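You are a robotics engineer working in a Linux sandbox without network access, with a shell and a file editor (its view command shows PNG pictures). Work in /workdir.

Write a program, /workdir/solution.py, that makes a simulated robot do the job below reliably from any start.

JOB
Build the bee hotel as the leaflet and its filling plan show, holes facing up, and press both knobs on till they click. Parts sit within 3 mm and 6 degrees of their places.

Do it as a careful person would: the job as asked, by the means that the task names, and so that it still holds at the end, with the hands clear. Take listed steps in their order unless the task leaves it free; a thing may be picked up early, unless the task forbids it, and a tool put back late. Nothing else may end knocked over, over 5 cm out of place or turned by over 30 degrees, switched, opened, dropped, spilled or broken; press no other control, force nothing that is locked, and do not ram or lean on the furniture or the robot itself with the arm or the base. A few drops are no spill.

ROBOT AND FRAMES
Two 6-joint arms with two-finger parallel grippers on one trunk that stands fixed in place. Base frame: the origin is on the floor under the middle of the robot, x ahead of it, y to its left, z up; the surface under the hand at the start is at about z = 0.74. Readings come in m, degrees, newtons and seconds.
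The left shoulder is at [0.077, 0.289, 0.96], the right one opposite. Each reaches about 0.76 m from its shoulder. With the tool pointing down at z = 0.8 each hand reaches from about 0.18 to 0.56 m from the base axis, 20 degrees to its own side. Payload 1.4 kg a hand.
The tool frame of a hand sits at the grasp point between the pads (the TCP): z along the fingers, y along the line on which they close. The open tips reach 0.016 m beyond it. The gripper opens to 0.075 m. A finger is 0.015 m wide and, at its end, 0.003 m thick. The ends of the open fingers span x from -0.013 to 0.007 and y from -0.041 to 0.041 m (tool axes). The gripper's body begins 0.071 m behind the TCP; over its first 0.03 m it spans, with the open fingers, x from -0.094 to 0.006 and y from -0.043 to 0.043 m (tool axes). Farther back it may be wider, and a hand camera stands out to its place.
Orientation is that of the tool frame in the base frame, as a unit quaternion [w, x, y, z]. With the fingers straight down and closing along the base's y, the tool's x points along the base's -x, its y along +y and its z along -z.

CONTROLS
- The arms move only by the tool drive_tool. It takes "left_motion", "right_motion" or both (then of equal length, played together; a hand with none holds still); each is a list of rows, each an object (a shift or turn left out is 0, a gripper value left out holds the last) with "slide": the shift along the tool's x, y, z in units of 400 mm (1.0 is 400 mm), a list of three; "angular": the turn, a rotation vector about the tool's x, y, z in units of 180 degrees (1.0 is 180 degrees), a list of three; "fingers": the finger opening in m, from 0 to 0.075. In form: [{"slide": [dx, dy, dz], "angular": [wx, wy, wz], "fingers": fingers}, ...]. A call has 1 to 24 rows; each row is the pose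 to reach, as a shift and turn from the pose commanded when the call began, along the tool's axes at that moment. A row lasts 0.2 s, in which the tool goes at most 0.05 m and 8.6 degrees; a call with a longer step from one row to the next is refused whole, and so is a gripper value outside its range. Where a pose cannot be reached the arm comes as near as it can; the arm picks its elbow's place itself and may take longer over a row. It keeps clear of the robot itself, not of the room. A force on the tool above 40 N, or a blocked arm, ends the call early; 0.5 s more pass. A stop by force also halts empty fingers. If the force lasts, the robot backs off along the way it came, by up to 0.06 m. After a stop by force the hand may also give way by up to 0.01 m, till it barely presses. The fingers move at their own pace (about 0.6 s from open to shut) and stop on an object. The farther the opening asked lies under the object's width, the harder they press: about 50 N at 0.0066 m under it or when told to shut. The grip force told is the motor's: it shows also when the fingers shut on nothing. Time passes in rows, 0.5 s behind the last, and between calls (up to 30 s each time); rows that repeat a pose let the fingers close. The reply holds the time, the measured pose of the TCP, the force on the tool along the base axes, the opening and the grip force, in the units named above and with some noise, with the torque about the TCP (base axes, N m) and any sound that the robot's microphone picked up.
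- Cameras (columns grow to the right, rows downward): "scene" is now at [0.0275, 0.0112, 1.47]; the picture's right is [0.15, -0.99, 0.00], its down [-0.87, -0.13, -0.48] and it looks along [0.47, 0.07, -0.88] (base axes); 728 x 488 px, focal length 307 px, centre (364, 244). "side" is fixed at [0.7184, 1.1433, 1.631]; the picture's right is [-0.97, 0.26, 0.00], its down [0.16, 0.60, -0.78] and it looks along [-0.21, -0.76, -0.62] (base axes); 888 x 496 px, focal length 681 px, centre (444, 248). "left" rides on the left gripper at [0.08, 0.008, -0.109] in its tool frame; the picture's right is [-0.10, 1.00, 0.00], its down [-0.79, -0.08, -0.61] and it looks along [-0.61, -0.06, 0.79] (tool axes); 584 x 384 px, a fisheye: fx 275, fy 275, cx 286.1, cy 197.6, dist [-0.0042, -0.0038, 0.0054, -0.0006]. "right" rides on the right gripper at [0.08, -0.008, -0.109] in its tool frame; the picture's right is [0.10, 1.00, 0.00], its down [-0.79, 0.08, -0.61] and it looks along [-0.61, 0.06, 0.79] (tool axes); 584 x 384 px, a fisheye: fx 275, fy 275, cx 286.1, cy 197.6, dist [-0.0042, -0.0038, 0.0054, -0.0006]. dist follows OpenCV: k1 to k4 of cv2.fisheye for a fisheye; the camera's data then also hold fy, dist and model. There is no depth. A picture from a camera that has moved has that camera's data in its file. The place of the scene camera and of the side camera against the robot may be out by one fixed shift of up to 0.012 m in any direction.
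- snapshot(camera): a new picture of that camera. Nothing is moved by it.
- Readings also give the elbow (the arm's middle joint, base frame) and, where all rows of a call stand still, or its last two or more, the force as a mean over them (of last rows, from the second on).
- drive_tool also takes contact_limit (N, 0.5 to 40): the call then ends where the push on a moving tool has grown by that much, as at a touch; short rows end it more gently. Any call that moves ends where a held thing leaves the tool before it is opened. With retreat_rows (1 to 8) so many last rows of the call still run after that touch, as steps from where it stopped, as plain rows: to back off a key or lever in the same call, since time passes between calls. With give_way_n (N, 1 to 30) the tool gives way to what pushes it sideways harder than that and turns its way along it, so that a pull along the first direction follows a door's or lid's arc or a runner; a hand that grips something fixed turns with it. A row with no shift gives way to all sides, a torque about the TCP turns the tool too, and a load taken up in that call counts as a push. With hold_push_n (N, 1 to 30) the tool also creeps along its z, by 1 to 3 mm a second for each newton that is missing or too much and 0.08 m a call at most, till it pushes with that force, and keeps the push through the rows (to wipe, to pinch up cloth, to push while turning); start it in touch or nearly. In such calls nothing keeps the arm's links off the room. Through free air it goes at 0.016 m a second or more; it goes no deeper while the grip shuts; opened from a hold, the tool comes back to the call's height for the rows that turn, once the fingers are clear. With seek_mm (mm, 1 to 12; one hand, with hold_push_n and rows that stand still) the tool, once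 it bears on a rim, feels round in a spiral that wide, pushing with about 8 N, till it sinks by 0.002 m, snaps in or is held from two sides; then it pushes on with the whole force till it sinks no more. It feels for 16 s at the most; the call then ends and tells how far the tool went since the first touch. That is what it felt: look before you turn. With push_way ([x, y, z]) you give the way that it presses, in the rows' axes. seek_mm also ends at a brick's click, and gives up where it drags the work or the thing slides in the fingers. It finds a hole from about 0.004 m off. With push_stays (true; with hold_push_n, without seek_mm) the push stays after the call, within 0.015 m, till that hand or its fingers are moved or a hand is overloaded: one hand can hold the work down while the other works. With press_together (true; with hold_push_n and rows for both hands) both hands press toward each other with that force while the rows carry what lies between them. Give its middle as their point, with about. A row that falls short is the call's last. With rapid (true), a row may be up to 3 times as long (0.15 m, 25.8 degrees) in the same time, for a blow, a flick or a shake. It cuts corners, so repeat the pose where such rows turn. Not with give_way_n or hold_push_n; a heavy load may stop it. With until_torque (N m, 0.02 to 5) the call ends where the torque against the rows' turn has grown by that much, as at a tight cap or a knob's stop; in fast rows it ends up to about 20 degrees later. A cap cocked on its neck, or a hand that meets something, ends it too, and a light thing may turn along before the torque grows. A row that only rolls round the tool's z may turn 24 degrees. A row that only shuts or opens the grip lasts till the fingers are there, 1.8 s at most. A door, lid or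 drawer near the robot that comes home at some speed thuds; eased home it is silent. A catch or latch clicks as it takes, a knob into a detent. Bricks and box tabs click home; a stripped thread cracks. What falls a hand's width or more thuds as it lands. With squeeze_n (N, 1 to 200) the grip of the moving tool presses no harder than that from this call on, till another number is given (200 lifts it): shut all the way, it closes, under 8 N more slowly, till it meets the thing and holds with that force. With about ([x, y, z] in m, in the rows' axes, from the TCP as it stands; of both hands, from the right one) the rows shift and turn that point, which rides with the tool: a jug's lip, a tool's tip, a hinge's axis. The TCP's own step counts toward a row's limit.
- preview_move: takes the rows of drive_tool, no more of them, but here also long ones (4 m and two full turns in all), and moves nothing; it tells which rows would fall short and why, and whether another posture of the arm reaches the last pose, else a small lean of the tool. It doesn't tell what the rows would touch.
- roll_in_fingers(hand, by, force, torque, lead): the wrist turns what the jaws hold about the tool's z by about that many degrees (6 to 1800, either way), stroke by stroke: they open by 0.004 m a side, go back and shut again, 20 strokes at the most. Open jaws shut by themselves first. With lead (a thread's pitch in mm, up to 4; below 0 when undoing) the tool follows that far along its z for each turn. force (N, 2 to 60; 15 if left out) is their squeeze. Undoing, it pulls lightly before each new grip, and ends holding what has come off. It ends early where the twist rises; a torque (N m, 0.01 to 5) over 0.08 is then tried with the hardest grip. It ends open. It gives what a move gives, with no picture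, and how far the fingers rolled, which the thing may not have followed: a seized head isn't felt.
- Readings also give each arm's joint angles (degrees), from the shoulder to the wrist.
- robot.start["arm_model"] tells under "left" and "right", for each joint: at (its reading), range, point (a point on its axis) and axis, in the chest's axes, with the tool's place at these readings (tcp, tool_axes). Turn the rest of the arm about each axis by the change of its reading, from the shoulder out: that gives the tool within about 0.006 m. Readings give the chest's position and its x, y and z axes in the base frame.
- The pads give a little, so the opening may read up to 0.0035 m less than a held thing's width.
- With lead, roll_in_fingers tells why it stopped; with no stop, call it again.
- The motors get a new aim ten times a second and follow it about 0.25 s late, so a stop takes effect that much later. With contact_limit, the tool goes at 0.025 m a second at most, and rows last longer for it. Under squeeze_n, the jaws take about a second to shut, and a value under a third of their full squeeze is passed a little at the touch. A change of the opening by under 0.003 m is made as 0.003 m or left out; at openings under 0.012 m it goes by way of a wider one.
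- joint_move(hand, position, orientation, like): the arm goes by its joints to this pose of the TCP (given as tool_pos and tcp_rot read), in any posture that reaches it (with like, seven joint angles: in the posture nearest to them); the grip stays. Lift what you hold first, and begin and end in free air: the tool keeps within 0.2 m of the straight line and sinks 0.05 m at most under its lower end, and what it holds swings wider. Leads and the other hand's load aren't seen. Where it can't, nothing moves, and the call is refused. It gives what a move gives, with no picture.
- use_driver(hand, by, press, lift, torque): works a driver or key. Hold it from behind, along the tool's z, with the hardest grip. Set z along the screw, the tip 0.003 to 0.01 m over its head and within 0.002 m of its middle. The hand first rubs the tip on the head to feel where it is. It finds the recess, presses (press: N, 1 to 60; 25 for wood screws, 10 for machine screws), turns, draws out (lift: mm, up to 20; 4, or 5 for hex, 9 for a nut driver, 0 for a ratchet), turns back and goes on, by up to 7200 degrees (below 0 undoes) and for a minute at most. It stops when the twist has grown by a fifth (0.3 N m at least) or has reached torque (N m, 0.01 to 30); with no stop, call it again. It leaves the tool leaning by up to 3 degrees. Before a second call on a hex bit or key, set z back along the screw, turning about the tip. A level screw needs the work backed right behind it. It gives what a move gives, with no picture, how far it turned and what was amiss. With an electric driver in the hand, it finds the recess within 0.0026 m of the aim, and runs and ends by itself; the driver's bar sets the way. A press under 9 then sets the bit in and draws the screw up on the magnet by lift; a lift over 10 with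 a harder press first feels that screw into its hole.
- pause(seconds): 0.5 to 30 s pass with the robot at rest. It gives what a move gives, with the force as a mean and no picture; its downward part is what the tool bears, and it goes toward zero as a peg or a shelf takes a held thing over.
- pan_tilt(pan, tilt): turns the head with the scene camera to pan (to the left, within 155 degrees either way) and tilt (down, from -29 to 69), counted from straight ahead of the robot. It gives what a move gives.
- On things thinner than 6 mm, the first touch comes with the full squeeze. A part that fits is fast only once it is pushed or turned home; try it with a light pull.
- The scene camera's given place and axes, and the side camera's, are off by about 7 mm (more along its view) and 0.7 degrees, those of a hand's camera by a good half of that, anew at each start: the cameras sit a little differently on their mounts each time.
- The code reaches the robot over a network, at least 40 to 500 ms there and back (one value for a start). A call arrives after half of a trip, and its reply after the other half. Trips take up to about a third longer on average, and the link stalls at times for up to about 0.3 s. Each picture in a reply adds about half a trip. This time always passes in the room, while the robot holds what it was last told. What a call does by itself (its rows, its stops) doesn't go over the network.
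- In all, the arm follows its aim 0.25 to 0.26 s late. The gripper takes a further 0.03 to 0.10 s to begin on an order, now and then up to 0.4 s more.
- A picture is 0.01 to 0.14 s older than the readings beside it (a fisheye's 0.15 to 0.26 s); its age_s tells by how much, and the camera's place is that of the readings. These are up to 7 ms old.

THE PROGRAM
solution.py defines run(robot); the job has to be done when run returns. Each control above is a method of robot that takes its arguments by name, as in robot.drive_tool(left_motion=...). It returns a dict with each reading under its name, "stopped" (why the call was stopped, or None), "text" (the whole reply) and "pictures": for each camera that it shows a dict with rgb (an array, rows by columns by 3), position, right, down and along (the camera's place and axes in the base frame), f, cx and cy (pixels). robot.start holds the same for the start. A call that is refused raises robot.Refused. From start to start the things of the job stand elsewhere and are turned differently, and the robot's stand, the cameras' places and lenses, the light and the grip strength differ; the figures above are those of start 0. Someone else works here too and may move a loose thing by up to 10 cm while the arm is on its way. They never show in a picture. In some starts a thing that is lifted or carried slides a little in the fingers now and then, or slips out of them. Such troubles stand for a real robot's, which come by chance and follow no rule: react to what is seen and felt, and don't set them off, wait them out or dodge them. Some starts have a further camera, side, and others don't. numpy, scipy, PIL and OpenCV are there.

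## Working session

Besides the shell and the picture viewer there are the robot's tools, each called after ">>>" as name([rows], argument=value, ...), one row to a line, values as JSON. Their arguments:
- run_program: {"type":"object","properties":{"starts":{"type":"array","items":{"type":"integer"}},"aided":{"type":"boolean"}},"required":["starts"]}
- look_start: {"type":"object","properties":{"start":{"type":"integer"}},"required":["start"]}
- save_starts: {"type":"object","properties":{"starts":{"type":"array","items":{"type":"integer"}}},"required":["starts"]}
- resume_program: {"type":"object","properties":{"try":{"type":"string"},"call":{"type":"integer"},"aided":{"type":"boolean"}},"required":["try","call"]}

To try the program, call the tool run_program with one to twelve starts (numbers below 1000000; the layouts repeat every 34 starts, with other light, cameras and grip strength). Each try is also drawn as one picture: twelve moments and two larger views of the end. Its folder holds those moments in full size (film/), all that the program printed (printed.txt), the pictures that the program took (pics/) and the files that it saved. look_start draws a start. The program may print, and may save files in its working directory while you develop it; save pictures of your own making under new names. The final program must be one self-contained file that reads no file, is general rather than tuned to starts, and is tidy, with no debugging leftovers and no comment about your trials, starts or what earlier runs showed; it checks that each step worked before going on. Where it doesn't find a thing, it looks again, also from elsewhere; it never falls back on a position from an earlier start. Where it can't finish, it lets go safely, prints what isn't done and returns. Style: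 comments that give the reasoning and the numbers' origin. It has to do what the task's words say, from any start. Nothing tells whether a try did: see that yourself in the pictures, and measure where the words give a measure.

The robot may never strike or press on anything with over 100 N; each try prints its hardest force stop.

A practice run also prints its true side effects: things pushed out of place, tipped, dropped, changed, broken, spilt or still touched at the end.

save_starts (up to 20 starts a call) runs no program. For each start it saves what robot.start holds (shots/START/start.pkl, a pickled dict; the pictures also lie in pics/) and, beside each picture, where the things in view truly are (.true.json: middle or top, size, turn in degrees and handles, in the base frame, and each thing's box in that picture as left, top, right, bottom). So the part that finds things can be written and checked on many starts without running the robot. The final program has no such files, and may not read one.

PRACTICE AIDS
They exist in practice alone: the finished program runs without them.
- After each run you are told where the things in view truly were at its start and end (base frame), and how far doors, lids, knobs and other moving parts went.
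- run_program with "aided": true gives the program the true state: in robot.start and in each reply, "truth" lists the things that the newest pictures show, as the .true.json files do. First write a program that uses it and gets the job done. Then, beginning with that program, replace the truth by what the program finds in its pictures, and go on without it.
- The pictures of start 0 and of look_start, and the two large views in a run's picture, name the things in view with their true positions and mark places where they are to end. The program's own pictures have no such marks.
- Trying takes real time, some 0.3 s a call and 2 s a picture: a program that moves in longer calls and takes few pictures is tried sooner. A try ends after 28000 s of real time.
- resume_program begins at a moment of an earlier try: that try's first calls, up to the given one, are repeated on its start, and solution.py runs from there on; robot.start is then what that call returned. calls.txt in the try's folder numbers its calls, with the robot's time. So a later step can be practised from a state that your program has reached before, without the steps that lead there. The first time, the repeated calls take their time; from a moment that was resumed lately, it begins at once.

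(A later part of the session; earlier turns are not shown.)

```bash
cd /workdir && cat src/55_find.py src/60_map.py src/65_eyes.py
```

```text
# ---------------------------------------------------------------------------------------------
# Finding things by their colours.  Light and colour cast differ, so every colour is taken
# against the table's blue, as the logarithms of red / green, green / blue and green.
# ---------------------------------------------------------------------------------------------

COLOURS = {"table": (0, 0, 0), "wood": (0.43, 0.6, 0.3), "dark": (0.55, 0.58, -0.1), "block": (0.52, 0.71, -0.05),
           "clay": (0.9, 0.45, -0.4), "reeds": (0.35, 0.98, 0), "sawn": (0.27, 0.37, 0.55), "log": (0.32, 0.34, 0),
           "green": (-0.3, 0.42, -0.1), "red": (1.17, 0.26, -0.5), "paper": (0.18, 0.22, 0.6)}
COLOUR_SCATTER = np.float32([0.09, 0.12, 0.6])              # shade changes the brightness most
WORK_AREA = (0.16, 0.78), (-0.7, 0.7)                       # the table, short of the wall behind it


def patch(xs, ys, zs):
    return np.stack(np.meshgrid(xs, ys, zs), -1).reshape(-1, 3) * MM


def filling_pattern(top, side):
    """For a filling turned so that its x points away from the camera."""
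    beside = np.vstack([patch([0], [-35, 35], [10, 45, 85]), patch([-36], [-12, 0, 12], [0]),
                        patch([36], [-12, 0, 12], [85])])
    return [(top, 0.5, np.vstack([around(8) * 15 * MM, around(4) * 7 * MM]) + UP * 85 * MM),
            (side, 0.5, patch([-13], [-12, 0, 12], [4, 18, 32, 46])), (side, -0.3, beside), ("table", 0.2, beside)]


def on_card(across, up):
    return patch([0], across, up) @ turn(1, 30 * DEG).T


def card_pattern(half):
    return [("paper", 0.5, on_card(np.linspace(8 - half, half - 8, 12), [8])),
            ("paper", 0.5, on_card([6 - half, half - 6], np.linspace(20, 280, 10))),
            ("paper", -0.4, on_card([-14 - half, half + 14], np.linspace(20, 280, 10))),
            ("paper", -0.4, patch([-14], np.linspace(-half, half, 12), [0]))]


def board_pattern(name, y=0, z=0):
    return [("wood" if kind_of(name) == "long" else "dark", 1,
             patch([-76, -60, -46, -12, 0, 12, 46, 60, 76], [y], [z + 59]))]


def rack_pattern(dividers):
    tops = [(colour, 1 / len(dividers), points) for name in dividers
            for colour, _, points in board_pattern(name, RACK_SLOTS[name], 6)]
    return (tops or [("wood", 1, patch([-48, 48], [-78, -43, 0, 43, 78], [23]))]) + [
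        ("table", 0.2, patch([-100, 100], [-64, -21, 21, 64], [65]))]


# A pattern lists (colour, weight, points): where a colour should show, or, below 0, should not.
PATTERNS = {
    "leaflet": card_pattern(210),
    "plan": [("green", 0.3, on_card([-30, 0, 30], [215]))] + [(c, 0.7 * w, at) for c, w, at in card_pattern(110)],
    "house": [("green", 0.5, np.array([(159 - 68 * abs(t), 111 * t, 79) for t in np.linspace(-0.95, 0.95, 14)]) * MM),
              ("wood", 0.5, np.vstack([patch([-88, 88, 105], [-60, -20, 20, 60], [68]),
                                       patch([-60, 0, 60], [-89, 89], [68])]))],
    "long": board_pattern("long") + [("wood", -1, patch([-100, 100], [-4, 4], [59]))],
    "short": board_pattern("short") + [("dark", -1, patch([-94, 94], [-4, 4], [59]))],
    "guard": [("green", 1, patch(np.linspace(-114, 114, 14), [0], [12])),
              ("green", -0.5, np.vstack([patch([-135, 135], [-4, 4], [12]), patch([-90, 90], [-24, 24], [12])]))],
    "clay": filling_pattern("clay", "clay"), "reeds": filling_pattern("reeds", "reeds"),
    "log": filling_pattern("sawn", "log"), "block": filling_pattern("block", "block"),
    "knob": [("red", 1, patch([-4, 4], [-4, 4], [13])), ("red", -1, around(8) * 24 * MM + UP * 13 * MM)],
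}


def table_points(step):
    return patch(*[np.arange(a / MM, b / MM, step) for a, b in WORK_AREA], [TABLE / MM])


def facing_away(points, eye):
    return pose(points, turn(2, np.arctan2(points[..., 1] - eye[1], points[..., 0] - eye[0])))


class Colours:
    """How much each pixel of a view looks like each colour.  Poses are in the base frame."""

    def __init__(self, view, camera):
        self.view, self.camera = view, camera
        table = self.pixels(table_points(15))
        light = np.log(view.image + 6)                      # the offset tames the grain in the dark
        samples = light[table][view.usable[table]]
        blueness = samples[:, 2] - samples[:, 0]
        light = light - np.median(samples[blueness > np.percentile(blueness, 90) - 0.1], 0)
        self.shades = light @ np.float32([[1, 0, 0], [-1, 1, 1], [0, -1, 0]]) / COLOUR_SCATTER
        self.claimed = np.zeros(view.usable.shape, np.uint8)
        self.maps = {}

    def pixels(self, points):
        return self.view.index(self.view.project(put(inv(self.camera), points)))

    def likeness(self, colour, points):
        """From 0 to 1.  What cannot be seen, or belongs to a thing already found, says little."""
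        if colour not in self.maps:
            off = self.shades - np.float32(COLOURS[colour]) / COLOUR_SCATTER
            self.maps[colour] = np.where(self.view.usable, np.exp(-(off * off).sum(2) / 2), 0.2)
        pixels = self.pixels(points)
        return np.minimum(self.maps[colour][pixels], 1 - 0.65 * self.claimed[pixels])

    def claim(self, shape, T):
        for solid in shape.solids:
            pixels = self.view.project(put(inv(self.camera) @ T, solid.corners))
            cv2.fillConvexPoly(self.claimed, cv2.convexHull(pixels.clip(-2e3, 2e3).round().astype(np.int32)), 1)

    def scores(self, pattern, poses):
        return sum(weight * self.likeness(colour, put(poses, points)).mean(-1) for colour, weight, points in pattern)

    def best(self, pattern, poses):
        """The likeliest of the poses, best first, and their scores.  The first colour sifts them."""
        colour, _, points = pattern[0]
        first = self.likeness(colour, put(poses, points[::3])).mean(-1)
        poses = poses[np.argsort(-first)[:len(poses) // 12]]
        scores = self.scores(pattern, poses)
        order = np.argsort(-scores)[:1500]
        return poses[order], scores[order]
# ---------------------------------------------------------------------------------------------
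# The map: where the arms, the cameras and the things truly are.  Every picture ties a camera to
# a thing, so one Kalman filter over all of them both finds the things and calibrates the arms.
# ---------------------------------------------------------------------------------------------

# The joints' zeros are off anew at each start: most at the wrist, which gives the task's
# "2 to 6 degrees" at the fingertips.
ZERO_DOUBT = np.array([0.8, 0.8, 0.8, 1.8, 1.8, 1.8]) * DEG


class Map:
    """A tree of poses.  Its roots are the base frame (None) and the two hands."""

    def __init__(self):
        self.parent, self.local, self.slot = {}, {}, {}
        self.cov = np.zeros((0, 0))
        self.angles, self.zero = {}, {}
        for hand in SIDE:
            self.angles[hand], self.zero[hand] = np.zeros(6), np.zeros(6)
            self.allot(hand, np.diag(ZERO_DOUBT ** 2))

    def allot(self, name, doubt):
        if name not in self.slot:
            self.slot[name] = slice(len(self.cov), len(self.cov) + 6)
            self.cov = np.pad(self.cov, (0, 6))
        slot = self.slot[name]
        self.cov[slot] = self.cov[:, slot] = 0
        self.cov[slot, slot] = doubt

    def add(self, name, parent, T, doubt):
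        """Enters a pose in its parent's frame, forgetting whatever was known of it."""
        self.parent[name], self.local[name] = parent, T
        self.allot(name, doubt)

    def loosen(self, name, doubt):
        self.cov[self.slot[name], self.slot[name]] += doubt

    def arm_moved(self, hand, angles):
        """The gears' play takes a new seat whenever a joint stirs, and flex grows with the way."""
        way = abs(angles - self.angles[hand])
        self.loosen(hand, np.diag((0.08 * DEG) ** 2 * (np.minimum(way / (0.5 * DEG), 1) + way / (25 * DEG))))
        self.angles[hand] = angles

    def pose(self, name):
        if name is None:
            return np.eye(4)
        if name in SIDE:
            return forward(name, self.angles[name] + self.zero[name])
        return self.pose(self.parent[name]) @ self.local[name]

    def sway(self, name):
        """How the errors of all entries move this one, in the base frame."""
        sway = np.zeros((6, len(self.cov)))
        while name is not None and name not in SIDE:
            sway[:, self.slot[name]] = adjoint(self.pose(name))
            name = self.parent[name]
        if name is not None:
            sway[:, self.slot[name]] = joint_motions(name, self.angles[name] + self.zero[name])
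        return sway

    def between(self, origin, name):
        """A pose as seen from the origin, and how the errors move it along its own axes."""
        T = self.pose(name)
        return inv(self.pose(origin)) @ T, adjoint(inv(T)) @ (self.sway(name) - self.sway(origin))

    def expect(self, origin, name):
        T, sway = self.between(origin, name)
        return T, sway @ self.cov @ sway.T

    def expect_at(self, origin, T):
        """The same for a pose that is given in the base frame."""
        sway = adjoint(inv(T)) @ self.sway(origin)
        return inv(self.pose(origin)) @ T, sway @ self.cov @ sway.T

    def hang(self, name, parent):
        """Gives an entry a new parent, as when it is gripped or let go, without moving it."""
        T, sway = self.between(parent, name)
        change = np.eye(len(self.cov))
        change[self.slot[name]] = sway
        self.parent[name], self.local[name], self.cov = parent, T, change @ self.cov @ change.T

    def learn(self, origin, name, T, weight, pull=np.zeros(6)):
        """Takes in a measure of a pose, as normal equations (weight, pull) about T."""
        expected, sway = self.between(origin, name)
        gain = self.cov @ sway.T @ np.linalg.inv(np.eye(6) + weight @ sway @ self.cov @ sway.T)
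        step = gain @ (weight @ motion_of(inv(expected) @ T) + pull)
        self.cov = self.cov - gain @ weight @ sway @ self.cov
        self.cov = (self.cov + self.cov.T) / 2
        for entry, slot in self.slot.items():
            if entry in SIDE:
                self.zero[entry] = self.zero[entry] + step[slot]
            else:
                self.local[entry] = self.local[entry] @ motion(step[slot])


# ---------------------------------------------------------------------------------------------
# Looking: keeps the map true to what the cameras show.
# ---------------------------------------------------------------------------------------------

# Large things come first, since they hide the small ones and share their colours.
KIT = ["leaflet", "plan", "house", "rack", *RACK_SLOTS, "guard", "clay", "reeds 1", "reeds 2", "reeds 3",
       "log 1", "log 2", "block 1", "block 2", "block 3", "knob 1", "knob 2"]
SYMMETRY = {"long": 2, "short": 2, "guard": 2, "block": 4, "clay": 4, "log": 24, "reeds": 24, "knob": 24}
GOOD_MATCH = 0.55                               # true fits reach 0.7 to 0.95, false ones about 0.3
SLOT_PLAY = spread((3, 0.8, 0.3), (1.5, 0.2, 0.5))          # of a board in the rack


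def is_small(name):
    return SYMMETRY.get(kind_of(name), 1) > 2


def on_table(name, shift, yaw):
    """The doubt of a thing that stands level, in millimetres and degrees."""
    return spread((shift, shift, 0.4), (0.2, 0.2, 0.2 if SYMMETRY.get(kind_of(name)) == 24 else yaw))


def best_fit(view, shape, expected, doubt, screens):
    """A square seen askew fits badly in many ways, so a doubtful yaw is tried in three steps."""
    if doubt[5, 5] < (15 * DEG) ** 2:
        return Fit(view, shape, expected, doubt, screens)
    narrower = np.diag([1, 1, 1, 1, 1, 10 * DEG / np.sqrt(doubt[5, 5])])
    return max((Fit(view, shape, expected @ pose(R=turn(2, yaw * DEG)), narrower @ doubt @ narrower, screens)
                for yaw in (0, 30, -30)), key=lambda fit: fit.match)


class Eyes:
    def __init__(self, robot, world):
        self.robot, self.world, self.arms = robot, world, {}
        self.known, self.seen_close = ["robot"], set()
        world.add("robot", None, np.eye(4), spread(0, 0))
        for hand in SIDE:                       # the mounts' errors are twice as large along the view
            world.add(hand + " camera", hand, MOUNT[hand], spread((4, 4, 8), 0.45))

    def picture(self, camera):
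        picture = self.robot.snapshot(camera=camera)["pictures"][camera]
        view = View(picture, camera + " camera")
        if view.camera not in self.world.slot:
            self.world.add(view.camera, None, camera_pose(picture), spread((10, 10, 15), 0.9))
        note_state(self)  #dbg
        return view

    def forget(self, name):
        if name in self.known:
            self.known.remove(name)

    def held_by(self, holder):
        return tuple(name for name in self.known if self.world.parent[name] == holder)

    def shape(self, name):
        parts = IN_RACK if name == "rack" and name not in self.known else {
            part: self.world.local[part] for part in self.held_by(name)}
        own = SHAPES[kind_of(name)]
        return Group([(own, np.eye(4))] + [(SHAPES[kind_of(part)], T) for part, T in parts.items()]) if parts else own

    def bodies(self, without=()):
        return [(SHAPES[kind_of(name)], self.world.pose(name)) for name in self.known if name not in without]

    def screens(self, view, without):
        back = inv(self.world.pose(view.camera))
        grippers = [(gripper_shape(round(arm.width, 3))[0], arm.tool) for arm in self.arms.values()]
        return [(shape, back @ T, 1.5 * MM) for shape, T in self.bodies(without) + grippers]

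    def take_in(self, view, name, fit):
        """No shape is modelled perfectly: a fit is held no truer than 0.6 % of its distance."""
        ray = np.r_[inv(fit.pose)[:3, 3], 0, 0, 0]
        blur = spread(0.15, 0.2) + 0.006 ** 2 * np.outer(ray, ray)
        soften = np.linalg.inv(np.eye(6) + fit.weight @ blur)
        self.world.learn(view.camera, name, fit.pose, soften @ fit.weight, soften @ fit.pull)

    def fit(self, view, name, leeway):
        expected, doubt = self.world.expect(view.camera, name)
        return best_fit(view, self.shape(name), expected, 2 * doubt + leeway + spread(0.7, 0.4),
                        self.screens(view, (name, *self.held_by(name))))

    def measure(self, view, name, *leeways):
        """Looks for a thing where it is expected, and allowing for each of the leeways in which it
        may have shifted.  A shift is believed only if it fits clearly better."""
        best, best_leeway = self.fit(view, name, 0), 0
        for leeway in leeways:
            if best.match < 0.85:
                fit = self.fit(view, name, leeway)
                if fit.match > best.match + 0.06:
                    best, best_leeway = fit, leeway
        note_fit(self, view, name, best, best_leeway)  #dbg
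        if best.match < GOOD_MATCH:
            return False
        self.world.loosen(name, best_leeway)
        self.take_in(view, name, best)
        self.seen_close.add(name)
        return True

    def measure_fingers(self, view, hand):
        """The fingers' outlines tell how the camera truly sits on its mount."""
        expected, doubt = self.world.expect(view.camera, hand)
        fit = Fit(view, gripper_shape(round(self.arms[hand].width, 4))[1], expected, doubt + spread(0.5, 0.3))
        note_fit(self, view, hand, fit, 0)  #dbg
        if fit.match >= GOOD_MATCH:
            self.take_in(view, hand, fit)

    def measure_around(self, view):
        """Refines the things near a hand that only the scene camera has seen so far."""
        places = {name: self.world.between(view.camera, name)[0] for name in self.known[1:]}
        for name in sorted(places, key=lambda name: np.linalg.norm(places[name][:3, 3])):
            T = places[name]
            in_view = view.usable[view.index(view.project(T[:3, 3]))] and np.linalg.norm(T[:3, 3]) < 0.42
            if in_view and name not in (*self.seen_close, "leaflet", "plan") and not self.world.parent[name]:
                self.measure(view, name)

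    def pattern(self, name):
        if name == "rack":
            return rack_pattern(self.held_by(name) if name in self.known else RACK_SLOTS)
        return PATTERNS[kind_of(name)]

    def still_there(self, view, colours, name):
        T = self.world.pose(name)
        T = facing_away(T[:3, 3], colours.camera[:3, 3]) if is_small(name) else T
        nearby = pose(patch([-5, 0, 5], [-5, 0, 5], [0])) @ T
        return colours.scores(self.pattern(name), nearby).max() > 0.4 and self.fit(view, name, spread(2, 1)).match > 0.5

    def find(self, view, colours, name, doubtful):
        """Searches the whole table for a thing: by colour first, then by the edges of the best few."""
        if is_small(name):
            poses = facing_away(table_points(5), colours.camera[:3, 3])
        else:
            poses = pose(table_points(12)[:, None], turn(2, np.arange(0, 360, 10) * DEG)).reshape(-1, 4, 4)
        poses, scores = colours.best(self.pattern(name), poses)
        without = {*doubtful, *(part for holder in doubtful for part in self.held_by(holder))}
        middles = poses[:, None, :3, 3] + 16 * MM * UP
        free = (clearance(self.bodies(without), middles) > (6 if kind_of(name) == "knob" else 14) * MM) & (scores > 0.25)
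        shape = self.shape(name)
        doubt = on_table(name, 6, 25 if is_small(name) else 4)
        best, best_merit = None, 0
        while free.any() and scores[free][0] + 0.6 > best_merit + 0.1:
            T, score = poses[free][0], scores[free][0]
            expected, camera_doubt = self.world.expect_at(view.camera, T)
            fit = best_fit(view, shape, expected, doubt + np.diag(np.diag(camera_doubt) * [0, 0, 1, 1, 1, 0]),
                           self.screens(view, without))
            if fit.match > GOOD_MATCH and score + 0.6 * fit.match > best_merit:
                best, best_merit = (T, fit), score + 0.6 * fit.match
            free &= np.linalg.norm(poses[:, :3, 3] - T[:3, 3], axis=1) > 25 * MM
        if best is None:
            return False
        T, fit = best
        seen = self.world.pose(view.camera) @ fit.pose
        self.world.add(name, None, pose(T[:3, 3], turn(2, yaw_of(seen))), on_table(name, 100, 30))
        self.take_in(view, name, fit)
        self.seen_close.discard(name)
        note_fit(self, view, name, fit, best_merit)  #dbg
        if name == "rack" and name not in self.known:
            for divider, T in IN_RACK.items():
                self.world.add(divider, name, T, SLOT_PLAY)
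                self.known.append(divider)
        if name not in self.known:
            self.known.append(name)
        return True

    def find_in_rack(self, view, name):
        """A board that slips from the fingers may fall back into a slot."""
        if name not in RACK_SLOTS or "rack" not in self.known:
            return False
        taken = [self.world.local[board][1, 3] for board in self.held_by("rack")]
        for T in sorted(IN_RACK.values(), key=lambda T: abs(T - IN_RACK[name]).max()):
            self.world.add(name, "rack", T, 4 * SLOT_PLAY)
            if all(abs(T[1, 3] - y) > 20 * MM for y in taken) and self.fit(view, name, 0).match > 0.7:
                self.known.append(name)
                return True
        return False

    def survey(self, camera):
        """Looks for all that is not on the map.  The scene camera, which has the whole table in
        view while the arms are parked, also checks that the rest is still where it was."""
        view = self.picture(camera)
        colours = Colours(view, self.world.pose(view.camera))
        doubtful = [name for name in KIT if name not in self.known or (
            camera == "scene" and not self.world.parent[name] and not self.still_there(view, colours, name))]
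        for name in KIT:
            if name not in doubtful and self.world.parent[name] not in doubtful:
                colours.claim(SHAPES[kind_of(name)], self.world.pose(name))
        for name in list(doubtful):
            if (name in self.held_by("rack") or name not in self.known and self.find_in_rack(view, name)
                    or self.find(view, colours, name, doubtful)):
                doubtful.remove(name)
                colours.camera = self.world.pose(view.camera)
                for part in (name, *self.held_by(name)):
                    colours.claim(SHAPES[kind_of(part)], self.world.pose(part))
        if doubtful: note("missing", text=str(doubtful))  #dbg
```

```bash
cd /workdir && cat src/70_arm.py src/80_plan.py src/82_hand.py
```

```text
# ---------------------------------------------------------------------------------------------
# Driving an arm.  Its joints are springs with friction, so each is told to go as much farther as
# friction and load will hold it back.  Moves are planned in the joints and end slowly, since a
# joint that arrives fast coasts on by a few millimetres.
# ---------------------------------------------------------------------------------------------

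STIFFNESS = np.array([80, 80, 80, 10, 10, 10])              # N m per radian, from pressing on the table
# From the lag of the readings behind the commands.  The second and third rows are for each metre
# of lever that the hand has on the joint.
FRICTION = np.array([0.25, 0.05, 0.38, 0.46, 0.42, 0.32]) * DEG
LOADED_FRICTION = np.array([0, 1.94, 0, 1.02, 0, 0]) * DEG
SAG = np.array([0, 0.52, 0, 0.88, 0, 0]) * DEG
BACKLASH = np.array([0.14, 0, 0, 0, 0, 0]) * DEG            # gravity keeps the other gears seated
ROW_SHIFT, ROW_TURN = 0.036, 6 * DEG                        # short of a row's limits, to leave room for the lead
FAST, STEADY, SLOW, CREEP = 1.0, 0.45, 0.1, 0.05            # top speeds, in such rows


class Setback(Exception):
    """A step did not work out; the robot gets clear, looks afresh and goes on from what it sees."""


def paced(length, top):
    """Fractions of a way (its length in full rows) after each row: gentle off, gentler in."""
    count = 2
    while True:
        k = np.minimum(np.arange(count), 20)
        steps = np.minimum(top, np.minimum(0.08 * 1.8 ** k, 0.02 * 1.55 ** k[::-1]))
        if steps.sum() >= length:
            return np.cumsum(steps) / steps.sum()
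        count += 1


class Arm:
    def __init__(self, robot, hand, world):
        self.robot, self.hand, self.world = robot, hand, world
        self.motors, self.seat, self.sounds = None, np.zeros(6), ""
        self.read(robot.start)
        self.aim, self.goal = self.motors, self.angles      # what the robot was told; where that should lead
        self.lean = np.zeros(6)                             # the way each joint last slid, from -1 to 1
        self.trim = np.zeros(6)                             # what the lead proved to lack in this posture
        self.in_step = False                                # whether the aim is known exactly
        self.weight, self.push = 0.0, 0.0                   # newtons borne, and pressed down with
        self.opening = min(self.width, 0.075)

    def read(self, reply):
        w, x, y, z = reply[self.hand + "_tcp_rot"]
        motors = inverse(self.hand, pose(reply[self.hand + "_tool_pos"], Rotation.from_quat([x, y, z, w]).as_matrix()))
        if self.motors is not None:
            self.seat = np.clip(self.seat + motors - self.motors, -BACKLASH, BACKLASH)
        self.motors, self.angles, self.reply = motors, motors - self.seat, reply
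        self.width = reply[self.hand + "_width"]
        self.sounds += str(reply.get("heard") or "")
        self.world.arm_moved(self.hand, self.angles)

    @property
    def tool(self):
        return self.world.pose(self.hand)

    def angles_for(self, T):
        """The readings at which the tool truly is at T, or as near as the joints' ranges allow."""
        return np.clip(inverse(self.hand, T, 11 * DEG) - self.world.zero[self.hand], Q_LOW - DEG, Q_HIGH + DEG)

    def lead(self, q, push):
        """How far ahead the joints are aimed: against friction, and to bear the load or to press."""
        lever = levers(self.hand, q, forward(self.hand, q)[:3, 3])[2]
        friction = FRICTION + BACKLASH + LOADED_FRICTION * abs(lever)
        return friction * self.lean + (SAG + (self.weight - push) / STIFFNESS) * lever + self.trim

    def follow(self, way, top=FAST, opening=None, touching=False):
        """Goes through the angles in way: from the reading, or, when touching, from the last goal."""
        if not touching:
            self.trim = np.zeros(6)
        way = np.vstack([self.goal if touching else self.angles, way])
        tools = forward(self.hand, way)
        turns = Rotation.from_matrix(tools[1:, :3, :3] @ np.swapaxes(tools[:-1, :3, :3], 1, 2)).magnitude()
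        turns = np.maximum(turns, abs(np.diff(way, axis=0)).max(1))
        shifts = np.linalg.norm(np.diff(tools[:, :3, 3], axis=0), axis=1)
        lengths = np.r_[0, np.cumsum(np.maximum(shifts / ROW_SHIFT, turns / ROW_TURN) + 1e-6)]
        marks = paced(lengths[-1], top) * lengths[-1]
        aims, last = [], way[0]
        for q in np.transpose([np.interp(marks, lengths, joint) for joint in way.T]):
            self.lean = np.clip(self.lean + (q - last) / (0.05 * DEG), -1, 1)
            aims.append(q + self.lead(q, self.push))
            last = q
        self.goal = last
        self.send(aims, opening)

    def press(self, push):
        """Changes the downward push by two newtons a row, and holds it for a moment."""
        pushes = np.linspace(self.push, push, 2 + int(abs(push - self.push) / 2))[1:]
        self.push = push
        self.send([self.goal + self.lead(self.goal, push) for push in (*pushes, push, push)])

    def send(self, aims, opening=None):
        self.opening = self.opening if opening is None else opening
        for first in range(0, len(aims), 24):
            some = aims[first:first + 24]
            steps = [motion_of(T) for T in inv(forward(self.hand, self.aim)) @ forward(self.hand, np.array(some))]
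            rows = [{"slide": (step[:3] / 0.4).tolist(), "angular": (step[3:] / np.pi).tolist(),
                     "fingers": float(self.opening)} for step in steps]
            try:
                self.read(self.robot.drive_tool(**{self.hand + "_motion": rows}))
                trouble = self.reply["stopped"] or ("out of reach" if "out of reach" in self.reply["text"] else "")
            except self.robot.Refused as refusal:
                trouble = str(refusal)
            self.aim = some[-1]
            if trouble:
                note("SHORT", text=trouble[:90] + str(self.reply.get(self.hand + " hand fell short", "")), _text=self.reply["text"])  #dbg
                self.aim, self.goal, self.lean, self.push = self.motors, self.angles, np.zeros(6), 0.0
                if not self.reply["stopped"]:               # a stop makes the reading the command by itself
                    self.synchronise()
                raise Setback(f"the {self.hand} arm's move was cut short ({trouble.split(';')[0]})")

    def grip(self, opening):
        self.send([self.aim] * 3, opening)

    def synchronise(self):
        """Rows count from the last command, which only a move by the joints sets outright."""
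        T = forward(self.hand, self.aim)
        x, y, z, w = Rotation.from_matrix(T[:3, :3]).as_quat().tolist()
        try:
            self.read(self.robot.joint_move(hand=self.hand, position=T[:3, 3].tolist(), orientation=[w, x, y, z],
                                            like=self.reply[self.hand + "_joint angles"]))
            self.in_step = True
        except self.robot.Refused:
            self.in_step = False


# ---------------------------------------------------------------------------------------------
# Planning grips.  A grip is the tool's pose in the part's frame.  Its pitch and hand must serve
# both where the part is taken and where it goes; its yaw may differ by the part's symmetry.
# ---------------------------------------------------------------------------------------------

SAFE_HEIGHT = TABLE + 150 * MM                  # clears the knobs on their pegs by a centimetre
PITCHES = np.array([-15, -5, 5, 15, 24, 32, 40, 48, 57]) * DEG
PAD = np.array([-1, 0, 7]) * MM                 # the middle of the pads' ends
TIPS = np.array([[-3, 0, 16], [7, 0, 16]]) * MM

# For each kind: its width, the fingertips' height on it, and its weight in newtons.  The heights
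# keep the tips 3 to 5 mm over what lies below them: the house's rim, the guard's bar, the table.
GRIPPING = {"long": (12 * MM, 38 * MM, 0.7), "short": (12 * MM, 38 * MM, 0.7), "guard": (14.2 * MM, 16 * MM, 0.7),
            "block": (44 * MM, 65 * MM, 1.0), "clay": (44 * MM, 65 * MM, 2.0), "log": (44 * MM, 65 * MM, 0.8),
            "reeds": (43 * MM, 65 * MM, 0.4), "knob": (24 * MM, 3 * MM, 0.1)}
# Between a pad and the part: as the fingers come down on it (less where room is short), and leave it.
WIDE_GAP, NARROW_GAP, LEAVE_GAP = 9 * MM, 4.5 * MM, 2.5 * MM


def symmetries(name):
    count = SYMMETRY[kind_of(name)]
    return pose(R=turn(2, np.arange(count) * 2 * np.pi / count))


def grips_for(name):
    """By pitch and by yaw."""
    R = tool_turned(0, PITCHES)
    height = GRIPPING[kind_of(name)][1] - (R @ TIPS.T)[:, 2].min(-1)
    return symmetries(name) @ pose(np.c_[-(R @ PAD)[:, :2], height], R)[:, None]


def hand_balls(opening):
    """The hand as balls in the tool's frame: the camera, the body and the fingers' edges.  The
    tips are left out, since the grip's height already keeps them off what lies below."""
    balls = [(80, 0, -110, 27), (52, 0, -125, 20), (22, 0, -135, 22)]
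    balls += [(x, y, z, 18) for x in (-78, -45, -12) for y in (-27, 0, 27) for z in (-89, -125)]
    for z, back, out in ((3, -14, 4.6), (-5, -21, 6), (-14, -29, 7.6), (-30, -44, 14), (-46, -58, 21), (-62, -72, 28)):
        balls += [(x, s * (opening / 2 / MM + out), z, 0) for x in np.linspace(back, 7, 3) for s in (1, -1)]
    balls = np.array(balls) * MM
    return balls[:, :3], balls[:, 3]


def part_points(name):
    """Points round the underside of a part, which is what may strike as it is carried."""
    corners = SHAPES[kind_of(name)].corners
    rim = corners[ConvexHull(corners[:, :2]).vertices] * [1, 1, 0]
    return np.vstack([rim, (rim + np.roll(rim, 1, 0)) / 2])


def hand_clearance(bodies, tools, opening):
    points, radii = hand_balls(opening)
    return clearance(bodies, put(tools, points), radii)


def backed_off(tools, distance):
    return pose(-tools[..., :3, 2] * np.asarray(distance)[..., None]) @ tools


def way_out(tools, count=10):
    """Back along the fingers, in even steps, till their tips are at the safe height."""
    distance = np.maximum(SAFE_HEIGHT + 17 * MM - tools[..., 2, 3], 0.04) / -tools[..., 2, 2]
    return backed_off(tools[..., None, :, :], distance[..., None] * np.linspace(0, 1, count))


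def way_up(tools, bottom, count=10):
    """Straight up, till the underside of the held part is at the safe height."""
    return pose(np.linspace(0, SAFE_HEIGHT - bottom, count)[:, None] * UP) @ tools[..., None, :, :]


def merit(margins):
    """The worth of each pitch at its best yaw.  More than 14 mm or degrees of margin is no better,
    and a pitch near 15 degrees suits the fingers."""
    return np.minimum(margins, 14).max(-1) - 0.03 * abs(PITCHES / DEG - 15)


def joint_merit(takes, leaves):
    """A grip is as good as its worse end; the better end settles ties."""
    return np.minimum(takes, leaves) + 0.1 * (takes + leaves)


def route(hand, start, end, bodies, load):
    """A way in the joints between two high poses that does not sag, drawn in if it must be."""
    best, best_room = None, -np.inf
    for drawn in (0, 0.08, 0.16):
        way = np.linspace(start, end, 30)
        tools = forward(hand, way)
        arc = np.sin(np.linspace(0, np.pi, 30))
        tools[:, 2, 3] = np.maximum(tools[:, 2, 3], np.linspace(*tools[[0, -1], 2, 3], 30)) + arc * drawn / 4
        tools[:, :2, 3] -= (arc * drawn)[:, None] * unit(tools[:, :2, 3] - arm_base(hand)[:2])
        way[1:-1] = nearest_angles(hand, tools[1:-1])
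        tools = forward(hand, way[3:-3])
        room = min(hand_clearance(bodies, tools, 0.06).min(), clearance(bodies, put(tools, load)).min())
        if room > best_room:
            best, best_room = way, room
        if room > 7 * MM:
            break
    return best


# ---------------------------------------------------------------------------------------------
# A hand: an arm with its camera and the map.  Only one hand is over the table at a time.
# ---------------------------------------------------------------------------------------------

PARK = np.array([100, -10, 5, -10, 0, 0]) * DEG             # swung out to the side, off the table


def sliding(grip, drop, swivel):
    """The doubt of a held part, which its weight may draw down between the pads, or swivel there.
    The camera sees the pads edge on, and could not tell a shift along them from these two."""
    level = unit(np.cross(grip[:3, 1], UP))
    pads = adjoint(pose(put(grip, PAD), np.c_[level, np.cross(UP, level), UP]))
    return pads @ spread((0.6, 0.6, drop), (0.4, swivel, 0.4)) @ pads.T


class Hand(Arm):
    def __init__(self, robot, hand, eyes):
        super().__init__(robot, hand, eyes.world)
        self.eyes, eyes.arms[hand] = eyes, self
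        self.gripped = None                                 # the held part's pose when the fingers shut

    @property
    def part(self):
        return next(iter(self.eyes.held_by(self.hand)), None)

    # -- Moves in free air

    def travel(self, angles, opening=None):
        load = put(self.world.local[self.part], part_points(self.part)) if self.part else TIPS
        zero = self.world.zero[self.hand]
        way = route(self.hand, self.angles + zero, angles + zero, self.eyes.bodies([self.part]), load)
        self.follow(way[1:] - zero, opening=opening)

    def glide(self, tool, top=FAST):
        """Straight to a tool pose nearby."""
        self.follow(self.angles_for(np.array([blend(self.tool, tool, t) for t in np.linspace(0, 1, 9)[1:]])), top)

    def is_low(self):
        lowest = self.world.pose(self.part)[2, 3] if self.part else put(self.tool, TIPS)[:, 2].min()
        return lowest < SAFE_HEIGHT - 10 * MM

    def rise(self):
        way = way_up(self.tool, self.world.pose(self.part)[2, 3]) if self.part else way_out(self.tool)
        self.follow(self.angles_for(way[1:]), STEADY)

    def park(self):
        parked = PARK * [SIDE[self.hand], 1, 1, 1, 1, 1]
        if abs(self.angles - parked).max() > 5 * DEG:
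            self.travel(parked)
        if not self.in_step:
            self.synchronise()

    def face(self, point):
        """Holds the camera high, toward a point on the table."""
        way = (point - arm_base(self.hand)) * [1, 1, 0]
        at = arm_base(self.hand) + unit(way) * np.clip(np.linalg.norm(way) - 0.08, 0.3, 0.45)
        self.travel(self.angles_for(pose(at, tool_turned(np.arctan2(way[1], way[0]), 20 * DEG))), 0.075)

    def calibrate(self):
        """One look at its own fingers and at the house takes out most of an arm's errors."""
        self.face(self.world.pose("house")[:3, 3])
        view = self.eyes.picture(self.hand)
        self.eyes.measure_fingers(view, self.hand)
        if not self.eyes.measure(view, "house"):
            raise Setback(f"the {self.hand} hand does not see the house")
        self.eyes.measure_around(view)

    # -- Rating grips

    def joint_room(self, tools):
        return slack(inverse(self.hand, tools) - self.world.zero[self.hand]) / DEG

    def free_room(self, tools, opening, bodies):
        """In millimetres.  The robot keeps clear of itself by its readings, errors and all."""
        as_read = forward(self.hand, self.angles_for(tools))
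        return np.minimum(hand_clearance(bodies, tools, opening),
                          hand_clearance([(KEPT_CLEAR, np.eye(4))], as_read, opening)) / MM

    def rate(self, name, place, grips, gap, straight):
        """The worst margin, in millimetres of room or degrees of joint range, that each grip has at a
        place: on the empty hand's way, and on the loaded one's, which must begin with a straight rise."""
        tools, bodies = place @ grips, self.eyes.bodies([name])
        margins = np.minimum(self.joint_room(tools), self.joint_room(shifted(tools, UP * straight)))
        some = margins > 0
        if some.any():
            width = GRIPPING[kind_of(name)][0]
            empty = forward(self.hand, nearest_angles(self.hand, way_out(tools[some])))
            loaded = forward(self.hand, nearest_angles(self.hand, way_up(tools[some], place[2, 3])))
            room = np.minimum(self.free_room(empty, width + 2 * gap, bodies), self.free_room(loaded, width, bodies))
            parts = loaded @ inv(grips[some])[:, None]
            risen = parts[..., 2, 3] > place[2, 3] + straight + 10 * MM
            room = np.where(risen, np.minimum(room, clearance(bodies, put(parts, part_points(name))) / MM + 4), room)
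            margins[some] = np.minimum(margins[some], room.min(-1))
        return margins

    def taking(self, name, place, grips):
        """Margins with the wide gap and, if need be, with the narrow one, which is then a margin itself."""
        margins = [self.rate(name, place, grips, WIDE_GAP, 25 * MM)]
        if margins[0].max() < NARROW_GAP / MM:
            margins.append(np.minimum(self.rate(name, place, grips, NARROW_GAP, 25 * MM), NARROW_GAP / MM))
        return np.array(margins)

    # -- Taking and letting go

    def sight(self, part):
        view = self.eyes.picture(self.hand)
        if self.world.parent[part] == "rack":
            self.eyes.measure(view, "rack", on_table("rack", 8, 4))
        if not self.eyes.measure(view, part, on_table(part, 10, 20 if is_small(part) else 5)):
            self.eyes.forget(part)
            raise Setback(f"{part} is not where it was")
        self.eyes.measure_around(view)

    def grasp(self, part, pitch):
        width, _, weight = GRIPPING[kind_of(part)]
        margins = self.taking(part, self.world.pose(part), grips_for(part)[pitch])
        narrow, yaw = np.unravel_index(margins.argmax(), margins.shape)
        gap, grip = NARROW_GAP if narrow else WIDE_GAP, grips_for(part)[pitch, yaw]
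        if narrow: note("approach", n=narrow, margin=margins.max())  #dbg

        def target():
            return self.world.pose(part) @ grip

        self.travel(self.angles_for(way_out(target())[-1]), width + 2 * gap)
        self.sight(part)
        self.glide(backed_off(target(), 36 * MM))
        self.sight(part)
        self.glide(target(), SLOW)
        self.grip(0)
        note("grip", part=part, width=self.width / MM, off=off(inv(target()) @ self.tool))  #dbg
        if abs(self.width - width) > 5 * MM:
            self.eyes.forget(part)
            self.grip(min(max(self.width, width) + 2 * gap, 0.075))
            raise Setback(f"the fingers missed {part}")
        # The pads have centred the part and squared it up; along them it stays as it was met.
        missed = motion_of(self.world.between(self.hand, part)[0] @ grip) * [1, 0, 1, 0, 1, 0]
        self.gripped, self.weight = motion(missed) @ inv(grip), weight
        self.world.add(part, self.hand, self.gripped, spread(1, 1))

    def measure_held(self, view):
        """Starts from the pose at the grip each time: like pictures have like errors, which would add up."""
        mount = self.world.local[view.camera]
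        screens = [(gripper_shape(round(self.width, 3))[0], inv(mount), 0.0)]
        fit, loose = (Fit(view, SHAPES[kind_of(self.part)], inv(mount) @ self.gripped,
                          sliding(inv(self.gripped), *doubt), screens) for doubt in ((4, 1), (9, 7)))
        if loose.match > fit.match + 0.08:
            fit = loose
        note_fit(self.eyes, view, self.part, fit, 0); note("held", part=self.part, loose=fit is loose, off=off(inv(self.gripped) @ mount @ fit.pose))  #dbg
        if fit.match > GOOD_MATCH:
            self.world.add(self.part, self.hand, mount @ fit.pose, spread(1, 1))

    def check_grip(self):
        """Strikes a part from the map if the fingers have shut where it was."""
        if self.part and self.width < GRIPPING[kind_of(self.part)][0] - 5 * MM:
            self.eyes.forget(self.part)
            self.weight = 0.0
        return self.part is not None

    def let_go(self, holder, T, doubt):
        self.world.add(self.part, holder, T, doubt)
        self.weight = 0.0
        self.grip(self.width + 2 * LEAVE_GAP + 1.5 * MM)    # the pads spring back by that much
        self.rise()
```

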